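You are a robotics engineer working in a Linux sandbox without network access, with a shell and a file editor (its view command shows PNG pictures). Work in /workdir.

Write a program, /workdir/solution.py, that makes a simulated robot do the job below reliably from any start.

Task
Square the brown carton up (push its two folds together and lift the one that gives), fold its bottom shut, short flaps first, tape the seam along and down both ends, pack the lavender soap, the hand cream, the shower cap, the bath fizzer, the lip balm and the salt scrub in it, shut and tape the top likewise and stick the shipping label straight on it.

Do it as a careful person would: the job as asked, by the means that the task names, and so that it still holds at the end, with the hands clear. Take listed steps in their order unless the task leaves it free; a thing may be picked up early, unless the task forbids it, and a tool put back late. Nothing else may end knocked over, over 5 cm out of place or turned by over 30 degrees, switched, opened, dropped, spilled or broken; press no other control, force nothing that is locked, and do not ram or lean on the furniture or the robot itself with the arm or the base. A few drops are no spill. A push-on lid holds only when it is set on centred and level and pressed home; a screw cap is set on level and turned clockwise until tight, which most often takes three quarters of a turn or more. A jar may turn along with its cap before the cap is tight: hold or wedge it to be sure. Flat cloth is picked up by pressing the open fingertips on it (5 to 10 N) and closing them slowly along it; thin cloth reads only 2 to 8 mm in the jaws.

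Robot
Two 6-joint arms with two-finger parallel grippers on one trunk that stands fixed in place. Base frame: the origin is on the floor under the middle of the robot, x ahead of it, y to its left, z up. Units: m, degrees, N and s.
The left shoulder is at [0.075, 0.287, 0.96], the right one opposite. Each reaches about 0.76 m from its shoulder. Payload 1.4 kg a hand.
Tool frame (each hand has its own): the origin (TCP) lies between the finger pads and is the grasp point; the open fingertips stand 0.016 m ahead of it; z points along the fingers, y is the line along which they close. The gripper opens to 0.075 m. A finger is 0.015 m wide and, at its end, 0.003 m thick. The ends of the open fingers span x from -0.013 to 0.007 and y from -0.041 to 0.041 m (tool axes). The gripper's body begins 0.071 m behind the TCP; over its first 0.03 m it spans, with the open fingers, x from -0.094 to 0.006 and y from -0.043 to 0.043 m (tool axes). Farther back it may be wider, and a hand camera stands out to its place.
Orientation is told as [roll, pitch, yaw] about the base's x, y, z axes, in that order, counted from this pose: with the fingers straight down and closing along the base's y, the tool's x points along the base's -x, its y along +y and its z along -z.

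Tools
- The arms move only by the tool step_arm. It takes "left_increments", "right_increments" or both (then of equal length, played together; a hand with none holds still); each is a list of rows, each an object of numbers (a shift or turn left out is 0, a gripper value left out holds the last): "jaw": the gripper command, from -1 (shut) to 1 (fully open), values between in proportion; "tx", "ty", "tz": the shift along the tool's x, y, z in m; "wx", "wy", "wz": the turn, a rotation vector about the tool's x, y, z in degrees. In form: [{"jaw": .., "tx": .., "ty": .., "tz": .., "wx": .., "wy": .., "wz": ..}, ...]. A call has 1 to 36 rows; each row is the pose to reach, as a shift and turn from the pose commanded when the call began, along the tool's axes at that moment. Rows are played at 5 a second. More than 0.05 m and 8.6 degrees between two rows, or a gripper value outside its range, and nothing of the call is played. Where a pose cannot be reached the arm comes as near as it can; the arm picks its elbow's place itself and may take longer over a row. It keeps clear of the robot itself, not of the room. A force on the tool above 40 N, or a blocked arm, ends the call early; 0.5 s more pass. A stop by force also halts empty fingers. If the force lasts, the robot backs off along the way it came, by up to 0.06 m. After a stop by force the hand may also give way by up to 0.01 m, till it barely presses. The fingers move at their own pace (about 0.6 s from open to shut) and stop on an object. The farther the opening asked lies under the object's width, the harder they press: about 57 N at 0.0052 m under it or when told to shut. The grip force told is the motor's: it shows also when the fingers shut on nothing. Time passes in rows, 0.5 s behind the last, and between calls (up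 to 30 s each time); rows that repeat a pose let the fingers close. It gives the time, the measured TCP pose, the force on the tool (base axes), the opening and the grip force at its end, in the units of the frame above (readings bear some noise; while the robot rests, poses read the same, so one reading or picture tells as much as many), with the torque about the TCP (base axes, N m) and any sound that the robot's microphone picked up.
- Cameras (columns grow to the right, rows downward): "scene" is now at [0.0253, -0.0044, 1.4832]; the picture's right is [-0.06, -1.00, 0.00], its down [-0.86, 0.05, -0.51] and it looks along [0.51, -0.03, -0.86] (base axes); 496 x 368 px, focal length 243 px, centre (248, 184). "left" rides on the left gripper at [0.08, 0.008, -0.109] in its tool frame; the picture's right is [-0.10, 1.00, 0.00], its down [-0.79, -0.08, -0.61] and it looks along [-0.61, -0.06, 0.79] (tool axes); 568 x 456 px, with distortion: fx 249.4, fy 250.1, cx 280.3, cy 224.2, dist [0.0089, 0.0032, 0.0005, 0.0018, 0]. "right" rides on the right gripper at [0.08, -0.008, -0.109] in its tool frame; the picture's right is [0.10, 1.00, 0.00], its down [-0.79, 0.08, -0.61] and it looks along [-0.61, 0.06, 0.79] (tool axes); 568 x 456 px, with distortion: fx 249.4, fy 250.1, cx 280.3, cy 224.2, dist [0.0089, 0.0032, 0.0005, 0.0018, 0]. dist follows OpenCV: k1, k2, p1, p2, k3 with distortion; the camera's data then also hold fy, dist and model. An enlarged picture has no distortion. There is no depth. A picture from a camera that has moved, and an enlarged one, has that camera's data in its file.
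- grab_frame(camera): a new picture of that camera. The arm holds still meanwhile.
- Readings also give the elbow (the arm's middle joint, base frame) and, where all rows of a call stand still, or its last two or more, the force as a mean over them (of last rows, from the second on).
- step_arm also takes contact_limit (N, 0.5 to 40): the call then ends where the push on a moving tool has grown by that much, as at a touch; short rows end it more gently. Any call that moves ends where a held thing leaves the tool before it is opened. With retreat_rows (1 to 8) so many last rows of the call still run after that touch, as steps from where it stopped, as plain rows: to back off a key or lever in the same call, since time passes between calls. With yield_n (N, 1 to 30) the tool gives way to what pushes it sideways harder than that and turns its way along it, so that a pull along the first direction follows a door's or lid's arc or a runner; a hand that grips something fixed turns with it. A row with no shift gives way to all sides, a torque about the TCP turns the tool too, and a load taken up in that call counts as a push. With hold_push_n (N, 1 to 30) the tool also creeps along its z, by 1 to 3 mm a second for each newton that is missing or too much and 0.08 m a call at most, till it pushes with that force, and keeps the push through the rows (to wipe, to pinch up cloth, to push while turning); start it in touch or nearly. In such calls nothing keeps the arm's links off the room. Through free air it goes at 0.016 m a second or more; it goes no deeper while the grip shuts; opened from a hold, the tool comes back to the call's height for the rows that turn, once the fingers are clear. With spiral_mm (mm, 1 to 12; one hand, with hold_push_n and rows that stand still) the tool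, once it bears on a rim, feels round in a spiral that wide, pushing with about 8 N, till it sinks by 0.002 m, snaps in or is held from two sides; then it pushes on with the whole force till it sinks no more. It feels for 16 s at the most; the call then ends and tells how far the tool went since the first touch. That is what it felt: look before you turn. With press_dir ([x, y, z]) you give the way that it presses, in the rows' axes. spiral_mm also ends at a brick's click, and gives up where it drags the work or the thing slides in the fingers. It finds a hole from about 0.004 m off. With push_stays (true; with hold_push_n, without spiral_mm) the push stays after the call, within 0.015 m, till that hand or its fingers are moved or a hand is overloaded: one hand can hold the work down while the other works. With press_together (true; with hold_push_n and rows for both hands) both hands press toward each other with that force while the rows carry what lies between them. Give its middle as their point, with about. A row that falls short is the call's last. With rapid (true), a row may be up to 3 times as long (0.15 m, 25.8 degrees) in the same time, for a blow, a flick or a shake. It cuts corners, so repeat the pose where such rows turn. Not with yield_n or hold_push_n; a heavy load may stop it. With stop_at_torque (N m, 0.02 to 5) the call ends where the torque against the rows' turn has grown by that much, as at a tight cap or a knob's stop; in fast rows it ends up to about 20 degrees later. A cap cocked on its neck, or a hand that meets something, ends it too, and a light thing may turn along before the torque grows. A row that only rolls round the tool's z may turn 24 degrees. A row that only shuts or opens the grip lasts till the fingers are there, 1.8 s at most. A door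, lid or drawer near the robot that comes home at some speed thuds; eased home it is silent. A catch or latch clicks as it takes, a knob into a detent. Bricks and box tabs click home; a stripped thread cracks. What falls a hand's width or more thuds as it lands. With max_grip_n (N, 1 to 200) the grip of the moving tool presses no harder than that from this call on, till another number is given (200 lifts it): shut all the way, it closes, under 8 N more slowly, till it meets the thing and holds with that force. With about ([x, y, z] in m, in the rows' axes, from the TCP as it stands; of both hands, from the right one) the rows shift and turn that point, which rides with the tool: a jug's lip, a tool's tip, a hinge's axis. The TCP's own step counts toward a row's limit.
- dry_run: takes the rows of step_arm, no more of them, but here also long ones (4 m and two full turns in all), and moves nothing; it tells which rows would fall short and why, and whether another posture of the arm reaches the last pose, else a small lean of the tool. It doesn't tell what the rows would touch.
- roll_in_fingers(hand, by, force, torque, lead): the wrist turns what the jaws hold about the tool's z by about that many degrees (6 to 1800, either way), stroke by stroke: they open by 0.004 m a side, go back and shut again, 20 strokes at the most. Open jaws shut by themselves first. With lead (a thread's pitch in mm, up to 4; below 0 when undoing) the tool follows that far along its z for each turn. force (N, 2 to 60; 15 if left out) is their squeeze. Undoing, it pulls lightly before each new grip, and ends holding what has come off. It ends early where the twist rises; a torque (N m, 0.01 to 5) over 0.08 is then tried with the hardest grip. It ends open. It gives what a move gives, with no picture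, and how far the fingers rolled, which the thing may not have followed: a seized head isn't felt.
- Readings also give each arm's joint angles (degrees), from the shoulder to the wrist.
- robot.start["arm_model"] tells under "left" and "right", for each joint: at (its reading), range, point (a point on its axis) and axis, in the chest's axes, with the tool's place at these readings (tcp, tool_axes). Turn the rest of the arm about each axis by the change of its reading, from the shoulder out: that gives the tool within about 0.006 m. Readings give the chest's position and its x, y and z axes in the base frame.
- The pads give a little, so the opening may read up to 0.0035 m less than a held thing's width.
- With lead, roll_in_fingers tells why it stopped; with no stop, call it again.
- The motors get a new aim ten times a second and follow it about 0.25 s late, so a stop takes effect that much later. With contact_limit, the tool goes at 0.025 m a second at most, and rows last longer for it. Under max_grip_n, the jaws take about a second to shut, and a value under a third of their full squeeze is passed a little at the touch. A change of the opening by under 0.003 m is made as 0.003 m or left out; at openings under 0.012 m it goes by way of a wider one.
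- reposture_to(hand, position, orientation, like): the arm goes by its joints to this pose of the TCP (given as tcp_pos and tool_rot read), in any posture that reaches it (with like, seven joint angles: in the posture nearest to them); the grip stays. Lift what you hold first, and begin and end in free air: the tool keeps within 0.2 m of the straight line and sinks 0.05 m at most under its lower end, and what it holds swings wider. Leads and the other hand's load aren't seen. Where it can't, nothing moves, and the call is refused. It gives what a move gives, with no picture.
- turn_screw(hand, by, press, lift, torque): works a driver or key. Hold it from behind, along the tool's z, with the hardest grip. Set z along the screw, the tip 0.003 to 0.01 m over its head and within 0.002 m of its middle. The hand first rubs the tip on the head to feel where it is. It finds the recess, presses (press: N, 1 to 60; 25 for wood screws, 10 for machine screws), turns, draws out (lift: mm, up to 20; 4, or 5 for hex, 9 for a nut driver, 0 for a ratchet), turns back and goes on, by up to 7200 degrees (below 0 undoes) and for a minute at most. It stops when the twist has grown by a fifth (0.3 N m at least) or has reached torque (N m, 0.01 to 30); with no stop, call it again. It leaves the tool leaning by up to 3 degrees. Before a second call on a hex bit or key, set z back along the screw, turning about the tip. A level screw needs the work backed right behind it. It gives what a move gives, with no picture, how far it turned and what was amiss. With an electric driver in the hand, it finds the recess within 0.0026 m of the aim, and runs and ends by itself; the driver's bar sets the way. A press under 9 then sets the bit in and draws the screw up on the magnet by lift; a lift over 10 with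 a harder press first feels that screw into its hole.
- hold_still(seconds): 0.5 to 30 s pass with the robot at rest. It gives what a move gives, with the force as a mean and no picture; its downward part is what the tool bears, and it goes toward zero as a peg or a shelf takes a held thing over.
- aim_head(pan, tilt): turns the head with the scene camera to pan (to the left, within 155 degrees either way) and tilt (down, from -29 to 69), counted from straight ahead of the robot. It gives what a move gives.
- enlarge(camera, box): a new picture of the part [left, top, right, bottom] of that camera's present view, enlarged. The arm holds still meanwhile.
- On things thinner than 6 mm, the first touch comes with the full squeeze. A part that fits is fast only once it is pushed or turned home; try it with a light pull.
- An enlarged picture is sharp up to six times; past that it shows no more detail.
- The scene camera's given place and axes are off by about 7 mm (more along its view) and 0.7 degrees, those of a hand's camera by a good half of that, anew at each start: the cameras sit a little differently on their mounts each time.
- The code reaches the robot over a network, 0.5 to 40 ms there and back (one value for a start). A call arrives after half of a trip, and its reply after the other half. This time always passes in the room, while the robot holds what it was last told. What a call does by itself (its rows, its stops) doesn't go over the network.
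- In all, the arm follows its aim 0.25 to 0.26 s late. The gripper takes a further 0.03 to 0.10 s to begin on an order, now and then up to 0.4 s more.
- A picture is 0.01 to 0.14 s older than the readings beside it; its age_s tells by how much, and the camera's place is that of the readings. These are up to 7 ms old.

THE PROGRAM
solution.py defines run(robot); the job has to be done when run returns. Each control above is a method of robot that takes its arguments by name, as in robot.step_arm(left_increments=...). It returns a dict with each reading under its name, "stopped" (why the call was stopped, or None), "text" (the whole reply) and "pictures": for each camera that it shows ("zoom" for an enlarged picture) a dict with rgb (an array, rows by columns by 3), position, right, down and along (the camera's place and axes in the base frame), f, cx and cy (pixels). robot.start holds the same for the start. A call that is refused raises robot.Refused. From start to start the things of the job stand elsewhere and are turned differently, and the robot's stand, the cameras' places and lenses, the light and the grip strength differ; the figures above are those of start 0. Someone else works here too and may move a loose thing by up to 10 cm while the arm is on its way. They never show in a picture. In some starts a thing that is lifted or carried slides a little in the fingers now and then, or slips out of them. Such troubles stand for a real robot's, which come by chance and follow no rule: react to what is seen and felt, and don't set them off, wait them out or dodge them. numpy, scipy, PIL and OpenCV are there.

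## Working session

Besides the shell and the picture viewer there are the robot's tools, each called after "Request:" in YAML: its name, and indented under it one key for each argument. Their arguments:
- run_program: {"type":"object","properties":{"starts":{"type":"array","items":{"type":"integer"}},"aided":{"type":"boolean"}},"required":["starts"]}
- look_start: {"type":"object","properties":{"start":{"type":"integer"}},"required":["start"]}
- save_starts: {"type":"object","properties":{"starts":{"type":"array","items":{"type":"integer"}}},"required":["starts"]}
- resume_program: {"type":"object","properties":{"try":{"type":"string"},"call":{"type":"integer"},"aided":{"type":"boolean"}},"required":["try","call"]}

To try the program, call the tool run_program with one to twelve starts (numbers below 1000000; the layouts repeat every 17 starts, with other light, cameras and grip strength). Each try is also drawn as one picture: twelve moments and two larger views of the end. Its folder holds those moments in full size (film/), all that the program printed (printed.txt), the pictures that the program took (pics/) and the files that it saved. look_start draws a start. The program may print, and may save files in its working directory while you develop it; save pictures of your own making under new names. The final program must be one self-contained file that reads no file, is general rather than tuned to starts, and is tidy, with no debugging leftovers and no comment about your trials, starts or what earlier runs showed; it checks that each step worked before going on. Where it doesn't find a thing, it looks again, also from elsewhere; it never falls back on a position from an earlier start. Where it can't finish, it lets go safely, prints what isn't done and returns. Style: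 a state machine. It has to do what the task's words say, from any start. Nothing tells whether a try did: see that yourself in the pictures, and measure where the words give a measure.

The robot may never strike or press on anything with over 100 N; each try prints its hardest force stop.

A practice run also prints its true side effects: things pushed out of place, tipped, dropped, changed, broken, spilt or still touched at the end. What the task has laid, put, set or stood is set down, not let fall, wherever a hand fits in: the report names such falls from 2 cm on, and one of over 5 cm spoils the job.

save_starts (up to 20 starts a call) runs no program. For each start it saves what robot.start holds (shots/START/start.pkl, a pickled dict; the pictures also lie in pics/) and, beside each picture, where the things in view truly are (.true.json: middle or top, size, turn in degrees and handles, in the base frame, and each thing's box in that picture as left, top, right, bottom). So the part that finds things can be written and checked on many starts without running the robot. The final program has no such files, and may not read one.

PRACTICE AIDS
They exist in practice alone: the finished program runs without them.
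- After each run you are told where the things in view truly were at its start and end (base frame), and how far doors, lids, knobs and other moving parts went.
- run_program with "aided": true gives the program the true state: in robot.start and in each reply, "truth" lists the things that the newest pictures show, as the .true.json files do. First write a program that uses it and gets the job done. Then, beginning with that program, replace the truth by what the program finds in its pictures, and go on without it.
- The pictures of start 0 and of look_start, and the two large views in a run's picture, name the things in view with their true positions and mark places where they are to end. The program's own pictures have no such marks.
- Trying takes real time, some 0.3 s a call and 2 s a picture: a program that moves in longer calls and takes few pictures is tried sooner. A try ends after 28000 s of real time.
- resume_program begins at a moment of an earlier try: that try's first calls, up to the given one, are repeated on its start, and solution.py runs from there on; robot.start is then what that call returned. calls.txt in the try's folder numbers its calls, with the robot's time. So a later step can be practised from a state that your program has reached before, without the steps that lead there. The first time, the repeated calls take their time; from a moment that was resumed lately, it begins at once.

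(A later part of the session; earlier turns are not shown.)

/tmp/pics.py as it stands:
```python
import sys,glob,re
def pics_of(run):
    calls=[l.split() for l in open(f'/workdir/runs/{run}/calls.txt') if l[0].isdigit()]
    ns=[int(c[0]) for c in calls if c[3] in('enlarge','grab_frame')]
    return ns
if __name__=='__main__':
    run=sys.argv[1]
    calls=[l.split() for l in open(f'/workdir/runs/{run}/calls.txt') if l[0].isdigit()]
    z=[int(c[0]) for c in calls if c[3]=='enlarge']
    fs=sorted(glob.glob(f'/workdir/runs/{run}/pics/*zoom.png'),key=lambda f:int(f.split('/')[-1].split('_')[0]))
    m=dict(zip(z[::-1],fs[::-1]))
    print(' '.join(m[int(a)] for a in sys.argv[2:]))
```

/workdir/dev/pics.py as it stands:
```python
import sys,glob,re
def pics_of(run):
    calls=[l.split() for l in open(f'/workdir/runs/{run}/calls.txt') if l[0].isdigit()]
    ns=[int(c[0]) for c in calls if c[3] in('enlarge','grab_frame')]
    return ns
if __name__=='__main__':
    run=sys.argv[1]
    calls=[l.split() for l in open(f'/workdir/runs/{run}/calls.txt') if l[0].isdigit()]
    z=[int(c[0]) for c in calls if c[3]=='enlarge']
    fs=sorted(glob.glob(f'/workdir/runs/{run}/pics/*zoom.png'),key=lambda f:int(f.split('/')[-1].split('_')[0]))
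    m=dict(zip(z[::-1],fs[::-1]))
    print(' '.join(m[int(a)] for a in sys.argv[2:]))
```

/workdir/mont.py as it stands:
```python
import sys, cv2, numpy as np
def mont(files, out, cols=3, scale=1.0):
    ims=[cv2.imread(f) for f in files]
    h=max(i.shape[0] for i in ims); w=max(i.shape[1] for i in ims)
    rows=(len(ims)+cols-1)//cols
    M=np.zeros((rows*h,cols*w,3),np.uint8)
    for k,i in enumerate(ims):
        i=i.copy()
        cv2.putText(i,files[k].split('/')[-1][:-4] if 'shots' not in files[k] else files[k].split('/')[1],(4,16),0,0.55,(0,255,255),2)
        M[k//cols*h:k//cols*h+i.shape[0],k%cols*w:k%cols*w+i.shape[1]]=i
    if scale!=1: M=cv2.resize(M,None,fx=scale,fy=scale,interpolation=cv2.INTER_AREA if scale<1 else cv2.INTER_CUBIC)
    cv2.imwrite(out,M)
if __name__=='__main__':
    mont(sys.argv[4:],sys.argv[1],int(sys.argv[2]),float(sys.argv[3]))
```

Request:
run_program:
  starts: [49,39,40,37,29,38,24,35,42,47,48,50]

```text
start 49: the program ran to its end; ended at 1269 s after 976 calls; force stops 0; side effects: pc tray was pushed out of place; picture: runs/091_start49/film.png
truly, at the start (base frame, m): lavender soap middle [0.244, -0.321, 0.758], turned 18.0 degrees; brown carton inside top [0.245, 0.23, 0.818], turned -90.0 degrees; hand cream middle [0.236, -0.235, 0.759], turned 12.0 degrees; shower cap middle [0.195, -0.158, 0.757], turned 18.0 degrees; bath fizzer middle [0.306, -0.128, 0.762], turned 12.0 degrees; lip balm middle [0.336, -0.208, 0.754], turned 15.0 degrees; salt scrub middle [0.344, -0.291, 0.762], turned 15.0 degrees; shipping label middle [0.489, 0.355, 0.815], turned -90.0 degrees; brown carton left top flap middle [0.375, 0.265, 0.748], turned to 0.0 degrees (shut 90.0, open 0.0); brown carton front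 top flap middle [0.379, 0.23, 0.742], turned to 0.0 degrees (shut 90.0, open 0.0); brown carton left wall middle [0.29, 0.265, 0.748], turned to 2.0 degrees (shut 90.0, open 0.0); brown carton right wall middle [0.29, 0.045, 0.744], turned to 2.0 degrees (shut 90.0, open 0.0); brown carton right top flap middle [0.375, 0.045, 0.744], turned to -0.0 degrees (shut 90.0, open 0.0); label feeder middle [0.515, 0.355, 0.777], turned -90.0 degrees; brown carton back wall middle [0.29, 0.08, 0.751], turned to 178.0 degrees (shut 90.0, open 0.0); brown carton back top flap middle [0.379, 0.08, 0.751], turned to 0.0 degrees (shut 90.0, open 0.0)
truly, at the end (base frame, m): brown carton middle [0.364, 0.078, 0.792], turned 38.0 degrees; shipping label middle [0.385, 0.04, 0.845], turned -52.0 degrees; red tape gun middle [0.302, 0.516, 0.769], turned -1.0 degrees
truly, parts that move: brown carton left top flap turns from 90 (shut) to 0 (open) degrees: 0 at the start, -4.2 to 136.3 on the way, 89.9 at the end; brown carton front top flap turns from 90 (shut) to 0 (open) degrees: 0 at the start, -1.2 to 90.3 on the way, 90.2 at the end; brown carton left wall turns from 90 (shut) to 0 (open) degrees: 2 at the start, 2 to 135 on the way, 89.9 at the end; brown carton right wall turns from 90 (shut) to 0 (open) degrees: 2 at the start, 2 to 135 on the way, 89.9 at the end; brown carton right top flap turns from 90 (shut) to 0 (open) degrees: -0 at the start, -12.8 to 127.5 on the way, 89.9 at the end; brown carton back wall turns from 90 (shut) to 0 (open) degrees: 178 at the start, 45 to 178 on the way, 90.1 at the end; brown carton back top flap turns from 90 (shut) to 0 (open) degrees: 0 at the start, -1.3 to 90.3 on the way, 90 at the end; brown carton right bottom flap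 turns from 90 (shut) to 0 (open) degrees: -0 at the start, -0 to 128.6 on the way, 89.7 at the end
Trouble with packing: the lavender soap has moved
The job is done.

start 39: the program ran to its end; ended at 1205 s after 950 calls; force stops 0; side effects: none; picture: runs/091_start39/film.png
truly, at the start (base frame, m): brown carton middle [0.45, 0.155, 0.742], turned -98.0 degrees; lavender soap middle [0.514, -0.363, 0.758], turned 75.0 degrees; brown carton inside top [0.406, 0.161, 0.818], turned -98.0 degrees; hand cream middle [0.438, -0.322, 0.759], turned 69.0 degrees; shower cap middle [0.351, -0.314, 0.757], turned 75.0 degrees; bath fizzer middle [0.387, -0.205, 0.762], turned 69.0 degrees; lip balm middle [0.47, -0.224, 0.754], turned 72.0 degrees; salt scrub middle [0.544, -0.262, 0.762], turned 72.0 degrees; shipping label middle [0.637, 0.308, 0.815], turned -78.0 degrees; brown carton left bottom flap middle [0.371, 0.202, 0.748], turned to 0.0 degrees (shut 90.0, open 0.0); brown carton front bottom flap middle [0.362, 0.167, 0.742], turned to 0.0 degrees (shut 90.0, open 0.0); brown carton left wall middle [0.455, 0.189, 0.748], turned to 2.0 degrees (shut 90.0, open 0.0); brown carton back bottom flap middle [0.34, 0.019, 0.751], turned to 0.0 degrees (shut 90.0, open 0.0); brown carton right bottom flap middle [0.339, -0.016, 0.744], turned to -0.0 degrees (shut 90.0, open 0.0); gift tray middle [0.449, -0.289, 0.745], turned 72.0 degrees; brown carton right wall middle [0.423, -0.029, 0.744], turned to 2.0 degrees (shut 90.0, open 0.0)
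truly, at the end (base frame, m): brown carton middle [0.378, 0.075, 0.792], turned 37.0 degrees; shipping label middle [0.406, 0.045, 0.845], turned -53.0 degrees
truly, parts that move: brown carton left bottom flap turns from 90 (shut) to 0 (open) degrees: 0 at the start, 0 to 130.2 on the way, 89.7 at the end; brown carton front bottom flap turns from 90 (shut) to 0 (open) degrees: 0 at the start, -1.8 to 90.3 on the way, 90 at the end; brown carton left wall turns from 90 (shut) to 0 (open) degrees: 2 at the start, 2 to 135 on the way, 89.1 at the end; brown carton back bottom flap turns from 90 (shut) to 0 (open) degrees: 0 at the start, -22 to 90.3 on the way, 90 at the end; brown carton right bottom flap turns from 90 (shut) to 0 (open) degrees: -0 at the start, -0 to 125.2 on the way, 89.7 at the end; brown carton right wall turns from 90 (shut) to 0 (open) degrees: 2 at the start, 2 to 135 on the way, 89.1 at the end; brown carton back wall turns from 90 (shut) to 0 (open) degrees: 178 at the start, 45 to 178 on the way, 90.9 at the end; brown carton right top flap turns from 90 (shut) to 0 (open) degrees: -0 at the start, -28.6 to 129.6 on the way, 90 at the end
The job is done.

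start 40: the program ran to its end; ended at 977 s after 489 calls; force stops 1, the hardest at 44 N; side effects: none; picture: runs/091_start40/film.png
truly, at the start (base frame, m): lavender soap middle [0.429, -0.475, 0.758], turned 25.0 degrees; brown carton inside top [0.407, 0.117, 0.818], turned -112.0 degrees; hand cream middle [0.411, -0.39, 0.759], turned 19.0 degrees; shower cap middle [0.36, -0.319, 0.757], turned 25.0 degrees; bath fizzer middle [0.466, -0.276, 0.762], turned 19.0 degrees; lip balm middle [0.506, -0.351, 0.754], turned 22.0 degrees; salt scrub middle [0.525, -0.432, 0.762], turned 22.0 degrees; shipping label middle [0.64, 0.229, 0.815], turned -69.0 degrees; brown carton back bottom flap middle [0.31, -0.006, 0.751], turned to 0.0 degrees (shut 90.0, open 0.0); brown carton front bottom flap middle [0.366, 0.133, 0.742], turned to 0.0 degrees (shut 90.0, open 0.0); brown carton right bottom flap middle [0.3, -0.04, 0.744], turned to -0.0 degrees (shut 90.0, open 0.0); gift tray middle [0.443, -0.377, 0.745], turned 22.0 degrees; brown carton left bottom flap middle [0.383, 0.164, 0.748], turned to 0.0 degrees (shut 90.0, open 0.0); brown carton back wall middle [0.392, -0.039, 0.751], turned to 178.0 degrees (shut 90.0, open 0.0); brown carton right wall middle [0.379, -0.072, 0.744], turned to 2.0 degrees (shut 90.0, open 0.0); brown carton right top flap middle [0.458, -0.103, 0.744], turned to -0.0 degrees (shut 90.0, open 0.0)
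truly, at the end (base frame, m): brown carton middle [0.642, -0.04, 0.866], turned -166.0 degrees; lavender soap middle [0.429, -0.475, 0.758], turned 25.0 degrees; hand cream middle [0.411, -0.39, 0.759], turned 19.0 degrees; shower cap middle [0.36, -0.319, 0.757], turned 25.0 degrees; bath fizzer middle [0.466, -0.276, 0.762], turned 19.0 degrees; lip balm middle [0.506, -0.351, 0.754], turned 22.0 degrees; salt scrub middle [0.525, -0.432, 0.762], turned 22.0 degrees; shipping label middle [0.64, 0.229, 0.815], turned -69.0 degrees
truly, parts that move: brown carton back bottom flap turns from 90 (shut) to 0 (open) degrees: 0 at the start, -38.5 to 90.3 on the way, 50.4 at the end; brown carton front bottom flap turns from 90 (shut) to 0 (open) degrees: 0 at the start, -2.2 to 90 on the way, 38.8 at the end; brown carton right bottom flap turns from 90 (shut) to 0 (open) degrees: -0 at the start, -0 to 126.9 on the way, 87.3 at the end; brown carton left bottom flap turns from 90 (shut) to 0 (open) degrees: 0 at the start, -0.1 to 133.7 on the way, 86.7 at the end; brown carton back wall turns from 90 (shut) to 0 (open) degrees: 178 at the start, 45 to 178 on the way, 90.5 at the end; brown carton right wall turns from 90 (shut) to 0 (open) degrees: 2 at the start, 2 to 135 on the way, 89.5 at the end; brown carton right top flap turns from 90 (shut) to 0 (open) degrees: -0 at the start, -0 to 1.4 on the way, 1.4 at the end; brown carton back top flap turns from 90 (shut) to 0 (open) degrees: 0 at the start, -0.4 to 0.6 on the way, 0.2 at the end
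Trouble with taping the seam: an arm is in the way of the other
Trouble while starting afresh: stopped in row 12 (left hand): the force on the tool passed its limit at 44 N (the readings are from after the stop); the commanded pose is now the measured one
Trouble while starting afresh: the carton is not to be found
Trouble while starting afresh: the carton is not to be found
Trouble with taping the seam: the carton has moved
Trouble while starting afresh: the carton is not to be found
Trouble while starting afresh: the carton is not to be found
Trouble with taping the seam: the carton has moved
Trouble while starting afresh: the carton is not to be found
Trouble while starting afresh: the carton is not to be found
Not done: taping the seam, and all that comes after it.

start 37: the program ran to its end; ended at 1354 s after 1061 calls; force stops 0; side effects: none; picture: runs/091_start37/film.png
truly, at the start (base frame, m): lavender soap middle [0.388, -0.121, 0.758], turned -168.0 degrees; brown carton inside top [0.351, 0.253, 0.818], turned -79.0 degrees; hand cream middle [0.387, -0.207, 0.759], turned -174.0 degrees; shower cap middle [0.421, -0.288, 0.757], turned -168.0 degrees; bath fizzer middle [0.307, -0.306, 0.762], turned -174.0 degrees; lip balm middle [0.286, -0.224, 0.754], turned -171.0 degrees; salt scrub middle [0.285, -0.141, 0.762], turned -171.0 degrees; shipping label middle [0.543, 0.332, 0.815], turned -82.0 degrees; brown carton back bottom flap middle [0.335, 0.097, 0.751], turned to 0.0 degrees (shut 90.0, open 0.0); brown carton front bottom flap middle [0.307, 0.244, 0.742], turned to 0.0 degrees (shut 90.0, open 0.0); brown carton left bottom flap middle [0.305, 0.28, 0.748], turned to 0.0 degrees (shut 90.0, open 0.0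); brown carton right bottom flap middle [0.345, 0.063, 0.744], turned to -0.0 degrees (shut 90.0, open 0.0); brown carton back wall middle [0.422, 0.113, 0.751], turned to 178.0 degrees (shut 90.0, open 0.0); brown carton left wall middle [0.388, 0.295, 0.748], turned to 2.0 degrees (shut 90.0, open 0.0); gift tray middle [0.353, -0.213, 0.745], turned -171.0 degrees; brown carton right wall middle [0.429, 0.079, 0.744], turned to 2.0 degrees (shut 90.0, open 0.0)
truly, at the end (base frame, m): brown carton middle [0.351, 0.134, 0.792], turned 38.0 degrees; shipping label middle [0.378, 0.102, 0.845], turned -52.0 degrees; red tape gun middle [0.345, 0.508, 0.769], turned 3.0 degrees
truly, parts that move: brown carton back bottom flap turns from 90 (shut) to 0 (open) degrees: 0 at the start, -16.4 to 90.1 on the way, 90 at the end; brown carton front bottom flap turns from 90 (shut) to 0 (open) degrees: 0 at the start, -2 to 90.3 on the way, 90 at the end; brown carton left bottom flap turns from 90 (shut) to 0 (open) degrees: 0 at the start, -0.7 to 129.2 on the way, 89.7 at the end; brown carton right bottom flap turns from 90 (shut) to 0 (open) degrees: -0 at the start, -0 to 128 on the way, 89.7 at the end; brown carton back wall turns from 90 (shut) to 0 (open) degrees: 178 at the start, 45 to 178 on the way, 90.9 at the end; brown carton left wall turns from 90 (shut) to 0 (open) degrees: 2 at the start, 2 to 135 on the way, 89.1 at the end; brown carton right wall turns from 90 (shut) to 0 (open) degrees: 2 at the start, 2 to 135 on the way, 89.1 at the end; brown carton right top flap turns from 90 (shut) to 0 (open) degrees: -0 at the start, -35.9 to 130.8 on the way, 90 at the end
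Trouble with folding the second short flap: the flap has sprung back
Trouble with folding the second short flap: the flap has sprung back
The job is done.

start 29: the program ran to its end; ended at 1204 s after 931 calls; force stops 0; side effects: none; picture: runs/091_start29/film.png
truly, at the start (base frame, m): lavender soap middle [0.33, -0.315, 0.758], turned -20.0 degrees; brown carton inside top [0.439, 0.195, 0.818], turned -117.0 degrees; hand cream middle [0.378, -0.243, 0.759], turned -26.0 degrees; shower cap middle [0.393, -0.157, 0.757], turned -20.0 degrees; bath fizzer middle [0.499, -0.202, 0.762], turned -26.0 degrees; lip balm middle [0.472, -0.284, 0.754], turned -23.0 degrees; salt scrub middle [0.428, -0.354, 0.762], turned -23.0 degrees; brown carton back bottom flap middle [0.332, 0.081, 0.751], turned to 0.0 degrees (shut 90.0, open 0.0); brown carton front bottom flap middle [0.4, 0.215, 0.742], turned to 0.0 degrees (shut 90.0, open 0.0); brown carton left bottom flap middle [0.419, 0.244, 0.748], turned to 0.0 degrees (shut 90.0, open 0.0); brown carton back wall middle [0.411, 0.041, 0.751], turned to 178.0 degrees (shut 90.0, open 0.0); brown carton right wall middle [0.395, 0.009, 0.744], turned to 2.0 degrees (shut 90.0, open 0.0); brown carton left wall middle [0.495, 0.206, 0.748], turned to 2.0 degrees (shut 90.0, open 0.0); brown carton back top flap middle [0.49, 0.0, 0.751], turned to 0.0 degrees (shut 90.0, open 0.0); brown carton right top flap middle [0.471, -0.029, 0.744], turned to -0.0 degrees (shut 90.0, open 0.0); brown carton front top flap middle [0.558, 0.134, 0.742], turned to 0.0 degrees (shut 90.0, open 0.0)
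truly, at the end (base frame, m): brown carton middle [0.371, 0.136, 0.792], turned 38.0 degrees; shipping label middle [0.404, 0.103, 0.845], turned -53.0 degrees
truly, parts that move: brown carton back bottom flap turns from 90 (shut) to 0 (open) degrees: 0 at the start, -35.6 to 90.3 on the way, 90 at the end; brown carton front bottom flap turns from 90 (shut) to 0 (open) degrees: 0 at the start, -4.2 to 90.3 on the way, 90 at the end; brown carton left bottom flap turns from 90 (shut) to 0 (open) degrees: 0 at the start, 0 to 125.9 on the way, 89.7 at the end; brown carton back wall turns from 90 (shut) to 0 (open) degrees: 178 at the start, 45 to 178 on the way, 91 at the end; brown carton right wall turns from 90 (shut) to 0 (open) degrees: 2 at the start, 2 to 135 on the way, 89 at the end; brown carton left wall turns from 90 (shut) to 0 (open) degrees: 2 at the start, 2 to 135 on the way, 89 at the end; brown carton back top flap turns from 90 (shut) to 0 (open) degrees: 0 at the start, -0.4 to 90.3 on the way, 90.3 at the end; brown carton right top flap turns from 90 (shut) to 0 (open) degrees: -0 at the start, -20.6 to 134.3 on the way, 90 at the end
The job is done.

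start 38: the program ran to its end; ended at 1266 s after 977 calls; force stops 0; side effects: none; picture: runs/091_start38/film.png
truly, at the start (base frame, m): lavender soap middle [0.269, -0.281, 0.758], turned -87.0 degrees; brown carton inside top [0.338, 0.045, 0.818], turned -84.0 degrees; hand cream middle [0.354, -0.296, 0.759], turned -93.0 degrees; shower cap middle [0.439, -0.276, 0.757], turned -87.0 degrees; bath fizzer middle [0.439, -0.391, 0.762], turned -93.0 degrees; lip balm middle [0.354, -0.399, 0.754], turned -90.0 degrees; salt scrub middle [0.272, -0.386, 0.762], turned -90.0 degrees; shipping label middle [0.536, 0.187, 0.815], turned -80.0 degrees; brown carton left bottom flap middle [0.294, 0.076, 0.748], turned to 0.0 degrees (shut 90.0, open 0.0); brown carton front bottom flap middle [0.294, 0.041, 0.742], turned to 0.0 degrees (shut 90.0, open 0.0); brown carton left wall middle [0.379, 0.084, 0.748], turned to 2.0 degrees (shut 90.0, open 0.0); brown carton back bottom flap middle [0.309, -0.108, 0.751], turned to 0.0 degrees (shut 90.0, open 0.0); brown carton back wall middle [0.397, -0.1, 0.751], turned to 178.0 degrees (shut 90.0, open 0.0); gift tray middle [0.354, -0.331, 0.745], turned -90.0 degrees; brown carton left top flap middle [0.463, 0.093, 0.748], turned to 0.0 degrees (shut 90.0, open 0.0); brown carton front top flap middle [0.471, 0.058, 0.742], turned to 0.0 degrees (shut 90.0, open 0.0)
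truly, at the end (base frame, m): brown carton middle [0.363, 0.062, 0.792], turned 33.0 degrees; shipping label middle [0.387, 0.027, 0.845], turned -56.0 degrees
truly, parts that move: brown carton left bottom flap turns from 90 (shut) to 0 (open) degrees: 0 at the start, 0 to 132 on the way, 89.7 at the end; brown carton front bottom flap turns from 90 (shut) to 0 (open) degrees: 0 at the start, -1.4 to 90.3 on the way, 90 at the end; brown carton left wall turns from 90 (shut) to 0 (open) degrees: 2 at the start, 2 to 135 on the way, 89.2 at the end; brown carton back bottom flap turns from 90 (shut) to 0 (open) degrees: 0 at the start, -15.5 to 90.3 on the way, 90 at the end; brown carton back wall turns from 90 (shut) to 0 (open) degrees: 178 at the start, 45 to 178 on the way, 90.8 at the end; brown carton left top flap turns from 90 (shut) to 0 (open) degrees: 0 at the start, -4.2 to 136.2 on the way, 90 at the end; brown carton front top flap turns from 90 (shut) to 0 (open) degrees: 0 at the start, -1.3 to 90.3 on the way, 90.2 at the end; brown carton back top flap turns from 90 (shut) to 0 (open) degrees: 0 at the start, -1.4 to 90.3 on the way, 90.3 at the end
Trouble with taping the seam: an arm is in the way of the other
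The job is done.

start 24: the program ran to its end; ended at 1208 s after 959 calls; force stops 0; side effects: none; picture: runs/091_start24/film.png
truly, at the start (base frame, m): lavender soap middle [0.543, -0.249, 0.758], turned 134.0 degrees; hand cream middle [0.47, -0.294, 0.759], turned 128.0 degrees; shower cap middle [0.419, -0.365, 0.757], turned 134.0 degrees; bath fizzer middle [0.343, -0.279, 0.762], turned 128.0 degrees; lip balm middle [0.402, -0.217, 0.754], turned 131.0 degrees; salt scrub middle [0.472, -0.173, 0.762], turned 131.0 degrees; shipping label middle [0.651, 0.266, 0.815], turned -93.0 degrees; brown carton back bottom flap middle [0.394, 0.047, 0.751], turned to 0.0 degrees (shut 90.0, open 0.0); brown carton front bottom flap middle [0.389, 0.197, 0.742], turned to 0.0 degrees (shut 90.0, open 0.0); brown carton right bottom flap middle [0.399, 0.012, 0.744], turned to -0.0 degrees (shut 90.0, open 0.0); brown carton left bottom flap middle [0.392, 0.232, 0.748], turned to 0.0 degrees (shut 90.0, open 0.0); brown carton back wall middle [0.483, 0.05, 0.751], turned to 178.0 degrees (shut 90.0, open 0.0); brown carton right wall middle [0.484, 0.014, 0.744], turned to 2.0 degrees (shut 90.0, open 0.0); brown carton left wall middle [0.477, 0.235, 0.748], turned to 2.0 degrees (shut 90.0, open 0.0); brown carton back top flap middle [0.571, 0.052, 0.751], turned to 0.0 degrees (shut 90.0, open 0.0); brown carton right top flap middle [0.569, 0.017, 0.744], turned to -0.0 degrees (shut 90.0, open 0.0)
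truly, at the end (base frame, m): brown carton middle [0.378, 0.069, 0.792], turned 36.0 degrees; shipping label middle [0.409, 0.039, 0.845], turned -54.0 degrees
truly, parts that move: brown carton back bottom flap turns from 90 (shut) to 0 (open) degrees: 0 at the start, -26.1 to 90.3 on the way, 90 at the end; brown carton front bottom flap turns from 90 (shut) to 0 (open) degrees: 0 at the start, -1.2 to 90.3 on the way, 90 at the end; brown carton right bottom flap turns from 90 (shut) to 0 (open) degrees: -0 at the start, -0 to 129.1 on the way, 89.7 at the end; brown carton left bottom flap turns from 90 (shut) to 0 (open) degrees: 0 at the start, 0 to 127.9 on the way, 89.7 at the end; brown carton back wall turns from 90 (shut) to 0 (open) degrees: 178 at the start, 45 to 178 on the way, 90.9 at the end; brown carton right wall turns from 90 (shut) to 0 (open) degrees: 2 at the start, 2 to 135 on the way, 89.1 at the end; brown carton left wall turns from 90 (shut) to 0 (open) degrees: 2 at the start, 2 to 135 on the way, 89.1 at the end; brown carton back top flap turns from 90 (shut) to 0 (open) degrees: 0 at the start, -1.3 to 90.3 on the way, 90.3 at the end
Trouble with packing: the shower cap has moved
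The job is done.

start 35: the program ran to its end; ended at 1175 s after 926 calls; force stops 0; side effects: none; picture: runs/091_start35/film.png
truly, at the start (base frame, m): lavender soap middle [0.393, -0.239, 0.758], turned -93.0 degrees; brown carton inside top [0.456, 0.127, 0.818], turned -107.0 degrees; hand cream middle [0.476, -0.263, 0.759], turned -99.0 degrees; shower cap middle [0.562, -0.252, 0.757], turned -93.0 degrees; bath fizzer middle [0.551, -0.366, 0.762], turned -99.0 degrees; lip balm middle [0.465, -0.365, 0.754], turned -96.0 degrees; salt scrub middle [0.385, -0.344, 0.762], turned -96.0 degrees; shipping label middle [0.645, 0.304, 0.815], turned -96.0 degrees; brown carton back bottom flap middle [0.37, -0.003, 0.751], turned to 0.0 degrees (shut 90.0, open 0.0); brown carton right bottom flap middle [0.364, -0.038, 0.744], turned to -0.0 degrees (shut 90.0, open 0.0); brown carton front bottom flap middle [0.414, 0.14, 0.742], turned to 0.0 degrees (shut 90.0, open 0.0); brown carton left bottom flap middle [0.428, 0.173, 0.748], turned to 0.0 degrees (shut 90.0, open 0.0); brown carton right wall middle [0.445, -0.063, 0.744], turned to 2.0 degrees (shut 90.0, open 0.0); brown carton back wall middle [0.455, -0.029, 0.751], turned to 178.0 degrees (shut 90.0, open 0.0); gift tray middle [0.472, -0.298, 0.745], turned -96.0 degrees; brown carton left wall middle [0.509, 0.148, 0.748], turned to 2.0 degrees (shut 90.0, open 0.0)
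truly, at the end (base frame, m): brown carton middle [0.374, 0.075, 0.792], turned 36.0 degrees; shipping label middle [0.406, 0.045, 0.845], turned -54.0 degrees
truly, parts that move: brown carton back bottom flap turns from 90 (shut) to 0 (open) degrees: 0 at the start, -30.9 to 90.3 on the way, 90 at the end; brown carton right bottom flap turns from 90 (shut) to 0 (open) degrees: -0 at the start, -0 to 127.4 on the way, 89.7 at the end; brown carton front bottom flap turns from 90 (shut) to 0 (open) degrees: 0 at the start, -1.4 to 90.3 on the way, 90 at the end; brown carton left bottom flap turns from 90 (shut) to 0 (open) degrees: 0 at the start, 0 to 129 on the way, 89.7 at the end; brown carton right wall turns from 90 (shut) to 0 (open) degrees: 2 at the start, 2 to 135 on the way, 89.4 at the end; brown carton back wall turns from 90 (shut) to 0 (open) degrees: 178 at the start, 45 to 178 on the way, 90.6 at the end; brown carton left wall turns from 90 (shut) to 0 (open) degrees: 2 at the start, 2 to 135 on the way, 89.4 at the end; brown carton back top flap turns from 90 (shut) to 0 (open) degrees: 0 at the start, -0.8 to 90.3 on the way, 90.3 at the end
The job is done.

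start 42: the program ran to its end; ended at 1177 s after 921 calls; force stops 0; side effects: none; picture: runs/091_start42/film.png
truly, at the start (base frame, m): brown carton middle [0.396, 0.1, 0.742], turned -68.0 degrees; lavender soap middle [0.515, -0.368, 0.758], turned 90.0 degrees; brown carton inside top [0.355, 0.083, 0.818], turned -68.0 degrees; hand cream middle [0.431, -0.349, 0.759], turned 84.0 degrees; shower cap middle [0.345, -0.364, 0.757], turned 90.0 degrees; bath fizzer middle [0.351, -0.25, 0.762], turned 84.0 degrees; lip balm middle [0.436, -0.246, 0.754], turned 87.0 degrees; salt scrub middle [0.517, -0.263, 0.762], turned 87.0 degrees; shipping label middle [0.605, 0.296, 0.815], turned -93.0 degrees; brown carton left bottom flap middle [0.304, 0.1, 0.748], turned to 0.0 degrees (shut 90.0, open 0.0); brown carton front bottom flap middle [0.314, 0.066, 0.742], turned to 0.0 degrees (shut 90.0, open 0.0); brown carton left wall middle [0.383, 0.132, 0.748], turned to 2.0 degrees (shut 90.0, open 0.0); brown carton back bottom flap middle [0.37, -0.072, 0.751], turned to 0.0 degrees (shut 90.0, open 0.0); brown carton left top flap middle [0.461, 0.165, 0.748], turned to 0.0 degrees (shut 90.0, open 0.0); brown carton back wall middle [0.453, -0.039, 0.751], turned to 178.0 degrees (shut 90.0, open 0.0); brown carton front top flap middle [0.478, 0.134, 0.742], turned to 0.0 degrees (shut 90.0, open 0.0)
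truly, at the end (base frame, m): brown carton middle [0.371, 0.073, 0.792], turned 35.0 degrees; shipping label middle [0.398, 0.037, 0.845], turned -55.0 degrees; red tape gun middle [0.41, 0.461, 0.769], turned 10.0 degrees
truly, parts that move: brown carton left bottom flap turns from 90 (shut) to 0 (open) degrees: 0 at the start, 0 to 132.9 on the way, 89.7 at the end; brown carton front bottom flap turns from 90 (shut) to 0 (open) degrees: 0 at the start, -1.5 to 90.3 on the way, 90 at the end; brown carton left wall turns from 90 (shut) to 0 (open) degrees: 2 at the start, 2 to 135 on the way, 89.1 at the end; brown carton back bottom flap turns from 90 (shut) to 0 (open) degrees: 0 at the start, -18.3 to 90.3 on the way, 90 at the end; brown carton left top flap turns from 90 (shut) to 0 (open) degrees: 0 at the start, -2.9 to 136.2 on the way, 90 at the end; brown carton back wall turns from 90 (shut) to 0 (open) degrees: 178 at the start, 45 to 178 on the way, 90.9 at the end; brown carton front top flap turns from 90 (shut) to 0 (open) degrees: 0 at the start, -1.5 to 90.3 on the way, 90.2 at the end; brown carton right bottom flap turns from 90 (shut) to 0 (open) degrees: -0 at the start, -0 to 127.6 on the way, 89.7 at the end
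The job is done.

start 47: the program ran to its end; ended at 1198 s after 934 calls; force stops 0; side effects: none; picture: runs/091_start47/film.png
truly, at the start (base frame, m): lavender soap middle [0.334, -0.327, 0.758], turned 3.0 degrees; brown carton inside top [0.386, 0.16, 0.818], turned -85.0 degrees; hand cream middle [0.348, -0.242, 0.759], turned -3.0 degrees; shower cap middle [0.327, -0.157, 0.757], turned 3.0 degrees; bath fizzer middle [0.442, -0.156, 0.762], turned -3.0 degrees; lip balm middle [0.451, -0.241, 0.754], turned 0.0 degrees; salt scrub middle [0.438, -0.323, 0.762], turned 0.0 degrees; shipping label middle [0.588, 0.37, 0.815], turned -93.0 degrees; gift tray middle [0.383, -0.242, 0.745], turned 0.0 degrees; brown carton right bottom flap middle [0.361, -0.028, 0.744], turned to -0.0 degrees (shut 90.0, open 0.0); brown carton back bottom flap middle [0.354, 0.007, 0.751], turned to 0.0 degrees (shut 90.0, open 0.0); brown carton right wall middle [0.446, -0.021, 0.744], turned to 2.0 degrees (shut 90.0, open 0.0); brown carton left bottom flap middle [0.343, 0.192, 0.748], turned to 0.0 degrees (shut 90.0, open 0.0); brown carton front bottom flap middle [0.342, 0.157, 0.742], turned to 0.0 degrees (shut 90.0, open 0.0); brown carton back wall middle [0.443, 0.014, 0.751], turned to 178.0 degrees (shut 90.0, open 0.0); brown carton left wall middle [0.428, 0.199, 0.748], turned to 2.0 degrees (shut 90.0, open 0.0)
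truly, at the end (base frame, m): brown carton middle [0.371, 0.118, 0.792], turned 37.0 degrees; shipping label middle [0.398, 0.084, 0.845], turned -53.0 degrees; red tape gun middle [0.418, 0.539, 0.769], turned -3.0 degrees
truly, parts that move: brown carton right bottom flap turns from 90 (shut) to 0 (open) degrees: -0 at the start, -0 to 127.3 on the way, 89.7 at the end; brown carton back bottom flap turns from 90 (shut) to 0 (open) degrees: 0 at the start, -10.2 to 90.3 on the way, 90 at the end; brown carton right wall turns from 90 (shut) to 0 (open) degrees: 2 at the start, 2 to 135 on the way, 89 at the end; brown carton left bottom flap turns from 90 (shut) to 0 (open) degrees: 0 at the start, -0.2 to 127.4 on the way, 89.7 at the end; brown carton front bottom flap turns from 90 (shut) to 0 (open) degrees: 0 at the start, -2.2 to 90.3 on the way, 90 at the end; brown carton back wall turns from 90 (shut) to 0 (open) degrees: 178 at the start, 45 to 178 on the way, 91 at the end; brown carton left wall turns from 90 (shut) to 0 (open) degrees: 2 at the start, 2 to 135 on the way, 89 at the end; brown carton back top flap turns from 90 (shut) to 0 (open) degrees: 0 at the start, -1 to 90.3 on the way, 90.3 at the end
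The job is done.

start 48: the program ran to its end; ended at 1232 s after 930 calls; force stops 0; side effects: none; picture: runs/091_start48/film.png
truly, at the start (base frame, m): lavender soap middle [0.478, -0.328, 0.758], turned 44.0 degrees; brown carton inside top [0.393, 0.274, 0.818], turned -96.0 degrees; hand cream middle [0.434, -0.254, 0.759], turned 38.0 degrees; shower cap middle [0.363, -0.203, 0.757], turned 44.0 degrees; bath fizzer middle [0.45, -0.127, 0.762], turned 38.0 degrees; lip balm middle [0.511, -0.187, 0.754], turned 41.0 degrees; salt scrub middle [0.555, -0.257, 0.762], turned 41.0 degrees; shipping label middle [0.636, 0.353, 0.815], turned -94.0 degrees; brown carton front bottom flap middle [0.349, 0.278, 0.742], turned to 0.0 degrees (shut 90.0, open 0.0); brown carton left bottom flap middle [0.357, 0.313, 0.748], turned to 0.0 degrees (shut 90.0, open 0.0); brown carton back bottom flap middle [0.335, 0.129, 0.751], turned to 0.0 degrees (shut 90.0, open 0.0); brown carton left wall middle [0.441, 0.305, 0.748], turned to 2.0 degrees (shut 90.0, open 0.0); brown carton back wall middle [0.423, 0.121, 0.751], turned to 178.0 degrees (shut 90.0, open 0.0); brown carton right bottom flap middle [0.335, 0.094, 0.744], turned to -0.0 degrees (shut 90.0, open 0.0); brown carton right wall middle [0.42, 0.086, 0.744], turned to 2.0 degrees (shut 90.0, open 0.0); brown carton left top flap middle [0.526, 0.297, 0.748], turned to 0.0 degrees (shut 90.0, open 0.0)
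truly, at the end (base frame, m): brown carton middle [0.378, 0.114, 0.792], turned 37.0 degrees; shipping label middle [0.407, 0.085, 0.845], turned -53.0 degrees
truly, parts that move: brown carton front bottom flap turns from 90 (shut) to 0 (open) degrees: 0 at the start, -1.2 to 90.3 on the way, 90 at the end; brown carton left bottom flap turns from 90 (shut) to 0 (open) degrees: 0 at the start, -0.4 to 125.9 on the way, 89.7 at the end; brown carton back bottom flap turns from 90 (shut) to 0 (open) degrees: 0 at the start, -19 to 90.3 on the way, 90 at the end; brown carton left wall turns from 90 (shut) to 0 (open) degrees: 2 at the start, 2 to 135 on the way, 88.9 at the end; brown carton back wall turns from 90 (shut) to 0 (open) degrees: 178 at the start, 45 to 178 on the way, 91.1 at the end; brown carton right bottom flap turns from 90 (shut) to 0 (open) degrees: -0 at the start, -0 to 128.7 on the way, 89.7 at the end; brown carton right wall turns from 90 (shut) to 0 (open) degrees: 2 at the start, 2 to 135 on the way, 88.9 at the end; brown carton left top flap turns from 90 (shut) to 0 (open) degrees: 0 at the start, -2.6 to 136.3 on the way, 89.9 at the end
The job is done.

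start 50: the program ran to its end; ended at 1173 s after 923 calls; force stops 0; side effects: none; picture: runs/091_start50/film.png
truly, at the start (base frame, m): lavender soap middle [0.476, -0.424, 0.758], turned 40.0 degrees; brown carton inside top [0.413, 0.119, 0.818], turned -63.0 degrees; hand cream middle [0.437, -0.347, 0.759], turned 34.0 degrees; shower cap middle [0.37, -0.291, 0.757], turned 40.0 degrees; bath fizzer middle [0.462, -0.222, 0.762], turned 34.0 degrees; lip balm middle [0.52, -0.285, 0.754], turned 37.0 degrees; salt scrub middle [0.558, -0.358, 0.762], turned 37.0 degrees; shipping label middle [0.643, 0.271, 0.815], turned -85.0 degrees; brown carton right bottom flap middle [0.46, -0.065, 0.744], turned to -0.0 degrees (shut 90.0, open 0.0); brown carton back bottom flap middle [0.441, -0.035, 0.751], turned to 0.0 degrees (shut 90.0, open 0.0); brown carton left bottom flap middle [0.361, 0.132, 0.748], turned to 0.0 degrees (shut 90.0, open 0.0); brown carton front bottom flap middle [0.374, 0.099, 0.742], turned to 0.0 degrees (shut 90.0, open 0.0); gift tray middle [0.465, -0.326, 0.745], turned 37.0 degrees; brown carton left wall middle [0.437, 0.17, 0.748], turned to 2.0 degrees (shut 90.0, open 0.0); brown carton back wall middle [0.52, 0.005, 0.751], turned to 178.0 degrees (shut 90.0, open 0.0); brown carton left top flap middle [0.513, 0.208, 0.748], turned to 0.0 degrees (shut 90.0, open 0.0)
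truly, at the end (base frame, m): brown carton middle [0.376, 0.074, 0.792], turned 35.0 degrees; shipping label middle [0.406, 0.047, 0.845], turned -53.0 degrees
truly, parts that move: brown carton right bottom flap turns from 90 (shut) to 0 (open) degrees: -0 at the start, -0 to 124.8 on the way, 89.7 at the end; brown carton back bottom flap turns from 90 (shut) to 0 (open) degrees: 0 at the start, -29.1 to 90.3 on the way, 90 at the end; brown carton left bottom flap turns from 90 (shut) to 0 (open) degrees: 0 at the start, 0 to 127.9 on the way, 89.7 at the end; brown carton front bottom flap turns from 90 (shut) to 0 (open) degrees: 0 at the start, -1.6 to 90.3 on the way, 90 at the end; brown carton left wall turns from 90 (shut) to 0 (open) degrees: 2 at the start, 2 to 135 on the way, 89.2 at the end; brown carton back wall turns from 90 (shut) to 0 (open) degrees: 178 at the start, 45 to 178 on the way, 90.8 at the end; brown carton left top flap turns from 90 (shut) to 0 (open) degrees: 0 at the start, -5 to 136.2 on the way, 90 at the end; brown carton back top flap turns from 90 (shut) to 0 (open) degrees: 0 at the start, -0.5 to 90.3 on the way, 90.3 at the end
The job is done.
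```

```bash
cd /workdir/runs; F='see (tape|label|tray|leaf|lav|hand|salt|shower|bath|lip)|snap $'; sed -n '/== left_flap/,$p' 091_start40/log.txt | grep -v -E "$F" | cut -c1-250 | head -75
```

```text
== left_flap call 283 t 362 cpu 60
   choose plan_edge left 366 room 31 clear 19 apart 60
      [285] see carton: 417 29 30 86 83 -0 86 40 r0.72 n418 
[288] 0 l [  6  44 263] e[-1 -4 10] 3d F[ 0 -2 -9] w0
[289] 0 l [  5  44 265] e[-2 -5 11] 4d F[ -2   1 -11] w0
[290] 3 l [  5  40 266] e[-2 -4 12] 4d F[  1  -3 -15] w0
[291] 8 l [  3  33 266] e[-4 -4 14] 5d F[  1  -1 -23] w0
[292] 16 l [  2  22 265] e[-5 -5 14] 5d F[  1  -1 -23] w0
[293] 24 l [  4  13 255] e[-3 -4  7] 3d F[  2   1 -13] w0 | r [-282 -249  245] e[1 0 1] 0d F[1 0 1] w0
[296] 52 l [  6 -13 224] e[-1  0 -2] 1d F[-1  1 -5] w0 | r [-282 -250  245] e[1 0 1] 0d F[1 0 0] w0
[300] 86 l [  6 -33 188] e[-1 -4 12] 2d F[  2  -1 -17] w0 | r [-282 -250  245] e[1 0 1] 0d F[1 0 0] w0
      [305] see carton: 420 29 31 87 89 49 83 33 r0.71 n412 (231) (209) 
== tape call 305 t 391 cpu 66
   choose shut_long right 29 room 27 clear 19 apart 32
   trace left 0.0 31/31 31/29 31/27 31/24 31/21 31/18 31/15
      [307] see carton: 419 28 31 88 89 49 83 33 r0.81 n84 
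[311] shut l [-47  21 186] e[3 0 4] 2d F[ 0  0 -8] w0 | r [-287 -246  245] e[0 0 1] 0d F[0 0 0] w0
[318] shut l [-60  33 166] e[-10  12 -16] 6d F[ 1 -3  0] w0 | r [ 62  -3 183] e[ 8 -4 -3] 3d F[ -3   3 -16] w65
   choose back_off left 19 room 36 clear 4 apart 42
      [324] see carton: 439 39 52 93 90 90 90 90 r0.27 n298 
      [325] see carton: 453 32 63 90 90 90 -10 90 r0.66 n644 (-76) (326) 
[334] gun l [448 459 748] e[ 0 -1 -2] 0d F[0 0 0] w22
   seat -1 -0.4 rate [ 0.75 55.  ]
   choose bring_gun left 0 room 42 clear 60 apart 60
   call 338 | left hand out of reach, approached as far as the arm can: row 12 (row 12: the arm would meet the other arm; short by 0.012 m and 3.0 degrees) / the right forearm leant on something, up to 14 N
TROUBLE tape an arm is in the way of the other
[338]  l [365  55 983] e[0 0 0] 0d F[ -2 -14  -2] w22 | r [458  52 923] e[-8 -5 -3] 3d F[  1   4 -20] w65
   call 339 | the right forearm leant on something, up to 14 N / stopped in row 12 (left hand): the force on the tool passed its limit at 44 N (the readings are from after the stop); the commanded pose is now the measured one
TROUBLE recover let_go stopped in row 12 (left hand): the force on the tool passed its limit at 44 N (the readings are from after the stop); the commanded pose is now the measured one
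   choose back_off left 19 room 30 clear -8 apart -25
   choose back_off right 18 room 30 clear 17 apart 60
   call 349 | right hand out of reach, approached as far as the arm can: row 26 (row 26: joint 4 at its end (1 is at the shoulder); short by 0.02 m and 4.0 degrees)
      [353] see carton: 460 10 57 86 90 86 90 89 r0.03 n309 
      [354] see carton: 539 -71 33 84 48 105 91 75 r0.27 n760 (-110) (90) 
      [355] see carton: 312 203 1 87 90 91 90 86 r0.22 n315 
      [356] see carton: 357 144 7 97 90 93 90 95 r0.04 n292 
   choose look_from left 338 room 36 clear 20 apart 60
      [359] see carton: 538 -72 32 91 42 96 88 35 r0.24 n704 
      [360] see carton: 370 157 -4 93 93 91 93 97 r0.07 n464 
   choose look_from left 137 room 29 clear 35 apart 60
      [363] see carton: 533 -79 34 93 -1 70 88 37 r0.28 n873 
      [364] see carton: 359 156 9 90 90 91 90 95 r0.09 n591 
   choose look_from right 1460 room 34 clear 46 apart 60
      [367] see carton: 533 -79 34 93 -1 70 88 37 r0.27 n925 
      [368] see carton: 359 161 1 97 93 90 92 99 r0.07 n737 
TROUBLE recover review the carton is not to be found
      [369] see carton: 474 7 63 86 90 91 90 94 r0.05 n312 
      [370] see carton: 591 61 100 92 61 84 16 87 r0.28 n673 (-96) (89) 
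      [371] see carton: 314 202 1 89 89 91 89 83 r0.28 n317 
      [372] see carton: 360 124 3 98 89 95 89 93 r0.04 n307 
   choose look_from left 338 room 36 clear 20 apart 60
      [375] see carton: 555 249 20 92 83 96 95 89 r0.17 n371 
      [376] see carton: 359 177 0 96 90 90 90 93 r0.10 n467 
   choose look_from left 137 room 29 clear 35 apart 60
      [379] see carton: 583 -55 13 86 93 91 89 92 r0.23 n678 
      [380] see carton: 360 178 2 96 93 93 89 93 r0.07 n603 
   choose look_from right 1460 room 34 clear 46 apart 60
      [383] see carton: 583 -54 13 85 90 90 90 91 r0.21 n743 
      [384] see carton: 365 162 11 93 80 89 93 93 r0.09 n825 
TROUBLE recover review the carton is not to be found
== tape call 393 t 604 cpu 169
   choose shut_long right 10 room -6 clear 23 apart -45
   trace left 0.0 43/39 43/35 43/32 43/28 43/24 43/19 43/15
      [395] see carton: 474 29 52 79 90 90 90 90 r0.05 n163 
      [396] see carton: 516 82 99 93 90 90 90 90 r0.38 n232 (-58) (54) 
TROUBLE tape the carton has moved
[396]  l [392   8 958] e[-1  1 -1] 0d F[ 0  0 -1] w0 | r [ 100 -620  984] e[0 0 0] 0d F[0 0 0] w65
      [400] see carton: 515 84 98 92 90 89 90 92 r0.17 n258 
      [401] see carton: 607 62 93 101 72 101 18 90 r0.32 n764 (8) (130) 
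      [402] see carton: 292 362 -23 101 90 89 90 88 r0.24 n262 
      [403] see carton: 366 157 4 94 90 93 91 98 r0.05 n310 
   choose look_from left 810 room 32 clear 24 apart 60
      [406] see carton: 311 -78 -17 100 90 94 89 94 r0.18 n354 
      [407] see carton: 364 182 -2 93 87 90 90 88 r0.16 n549 
   choose look_from left 137 room 29 clear 39 apart 60
```

```bash
cd /workdir/runs; F='see (tape|label|tray|leaf|lav|hand|salt|shower|bath|lip)|snap $'; grep -B14 -A14 'TROUBLE' 091_start38/log.txt | grep -v -E "$F" | cut -c1-250; grep -h 'reach' 091*/log.txt | cut -c1-220
```

```text
   choose bring_gun left 0 room 25 clear 41 apart 60
   seat 1 0.3 rate [ 0.84 51.  ]
   slip [ 0  0 -1]
[334] ('hover', (np.float64(-0.1435), 0.1345, 0)) l [-143    0  135] e[1 0 1] 0d F[1 1 0] w22 | r [ 48   9 186] e[-3  2  0] 1d F[  0   1 -19] w66
[335] [-0.126  0.134  0.   ] l [-127   -2  136] e[-1 -2  2] 1d F[5 3 0] w22 | r [ 48   9 186] e[-3  2  0] 1d F[  1   2 -19] w66
   call 336 | heard: rip
[336] [-0.126  0.134  0.   ] l [-129   -2  136] e[-3 -2  2] 2d F[ 4 -1  0] w22 | r [ 48   9 186] e[-3  2  0] 1d F[  0   1 -19] w66
[337] [-0.126  0.134  0.   ] l [-129   -2  136] e[-4 -2  2] 1d F[5 0 1] w22 | r [ 48   9 186] e[-3  2  0] 1d F[  0   0 -19] w66
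   call 339 | heard: rip
[339] [-0.126  0.146  0.   ] l [-128   -5  150] e[ 1 -5  3] 2d F[5 0 3] w22 | r [ 48   9 186] e[-3  2  0] 1d F[  1   1 -19] w66
[340] [-0.126  0.158  0.   ] l [-129   -3  161] e[ 0 -3  3] 2d F[ 6 -1  3] w22 | r [ 48   9 186] e[-3  2  0] 1d F[  1   1 -20] w66
[341] [-0.126  0.17   0.   ] l [-127   -7  177] e[ 3 -7  7] 2d F[2 2 1] w22 | r [ 48   9 186] e[-3  2  0] 1d F[  1   0 -19] w66
   call 342 | left hand out of reach, approached as far as the arm can: row 5 (row 5: the arm would meet the other arm; short by 0.003 m and 0.0 degrees)
TROUBLE tape an arm is in the way of the other
[342]  l [302 -44 939] e[0 0 0] 0d F[0 2 0] w22 | r [425  48 926] e[-4  0  0] 1d F[  1   0 -19] w66
   choose back_off left 14 room 40 clear 20 apart 38
   call 343 | heard: snap
   choose back_off right 4 room 39 clear 24 apart 60
      [355] see carton: 389 23 34 88 89 56 81 53 r0.74 n388 
   call 342 | left hand out of reach, approached as far as the arm can: row 5 (row 5: the arm would meet the other arm; short by 0.003 m and 0.0 degrees)
   call 338 | left hand out of reach, approached as far as the arm can: row 12 (row 12: the arm would meet the other arm; short by 0.012 m and 3.0 degrees) / the right forearm leant on something, up to 14 N
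   call 349 | right hand out of reach, approached as far as the arm can: row 26 (row 26: joint 4 at its end (1 is at the shoulder); short by 0.02 m and 4.0 degrees)
```

```bash
cd /workdir/runs; grep -E 'calib head' 091_start38/log.txt 091_start40/log.txt | cut -c1-260; grep -h 'choose shut_long' 09*/log.txt | tr -d '\n' | sed 's/choose shut_long right//g'; echo; grep -E '^(30[5-9]|31[0-9]|32[0-5]) ' 091_start40/calls.txt | cut -c1-200; cd ..; python3 mont.py pics/m.png 3 0.85 $(python3 dev/pics.py 091_start40 305 307 312 319 324 325)
```

```text
091_start38/log.txt:   calib head [-5 -8  2] [-1.29  0.6  -0.66] left [-12   4   5] [-0.67  0.   -0.3  -2.94 -2.44 -1.85] [3 5 3] [0 1 0] right [23  6 -3] [ 0.2  -0.09 -0.49  6.01  1.19 -1.63] [ 1 -2 -1] [ 0 -1  0]
091_start40/log.txt:   calib head [  1 -10   2] [-1.49 -0.62  0.06] left [15  3  2] [-0.45  0.62 -0.63  3.79 -1.47  3.4 ] [-3 -4  7] [0 0 0] right [ 6 -5  4] [-1.11  0.18  0.12  0.9  -3.7   1.34] [1 0 7] [0 0 0]
    29 room 30 clear 19 apart 30    28 room 38 clear 17 apart 29    30 room 30 clear 21 apart 29    28 room 41 clear 17 apart 34    30 room 33 clear 21 apart 30    29 room 41 clear 19 apart 29    28 room 26 clear 17 apart 31    28 room 36 clear 17 apart 26    28 room 21 clear 17 apart 37    28 room 27 clear 17 apart 35    28 room 25 clear 17 apart 33    28 room 38 clear 17 apart 28    29 room 30 clear 19 apart 38    29 room 31 clear 19 apart 30    30 room 38 clear 21 apart 31    29 room 39 clear 19 apart 30    28 room 39 clear 17 apart 34    28 room 25 clear 17 apart 31    28 room 35 clear 17 apart 27    29 room 27 clear 19 apart 32    10 room -6 clear 23 apart -45    3 room -51 clear -15 apart -52    29 room 37 clear 19 apart 31    28 room 37 clear 17 apart 34    29 room 27 clear 19 apart 38    29 room 27 clear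 19 apart 30    28 room 22 clear 17 apart 37    29 room 29 clear 19 apart 30    28 room 22 clear 17 apart 36    28 room 38 clear 17 apart 30    28 room 31 clear 17 apart 34    28 room 37 clear 17 apart 29
305 391.1 s enlarge
306 397.1 s step_arm
307 397.1 s enlarge
308 398.3 s step_arm
309 400.1 s step_arm
310 401.0 s step_arm
311 401.8 s step_arm
312 401.8 s enlarge
313 405.7 s step_arm
314 406.5 s step_arm
315 407.2 s step_arm
316 410.2 s step_arm
317 411.7 s step_arm
318 412.7 s step_arm
319 412.7 s enlarge
320 414.5 s step_arm
321 415.2 s step_arm
322 416.0 s step_arm
323 419.1 s step_arm
324 419.2 s enlarge
325 419.9 s enlarge
```

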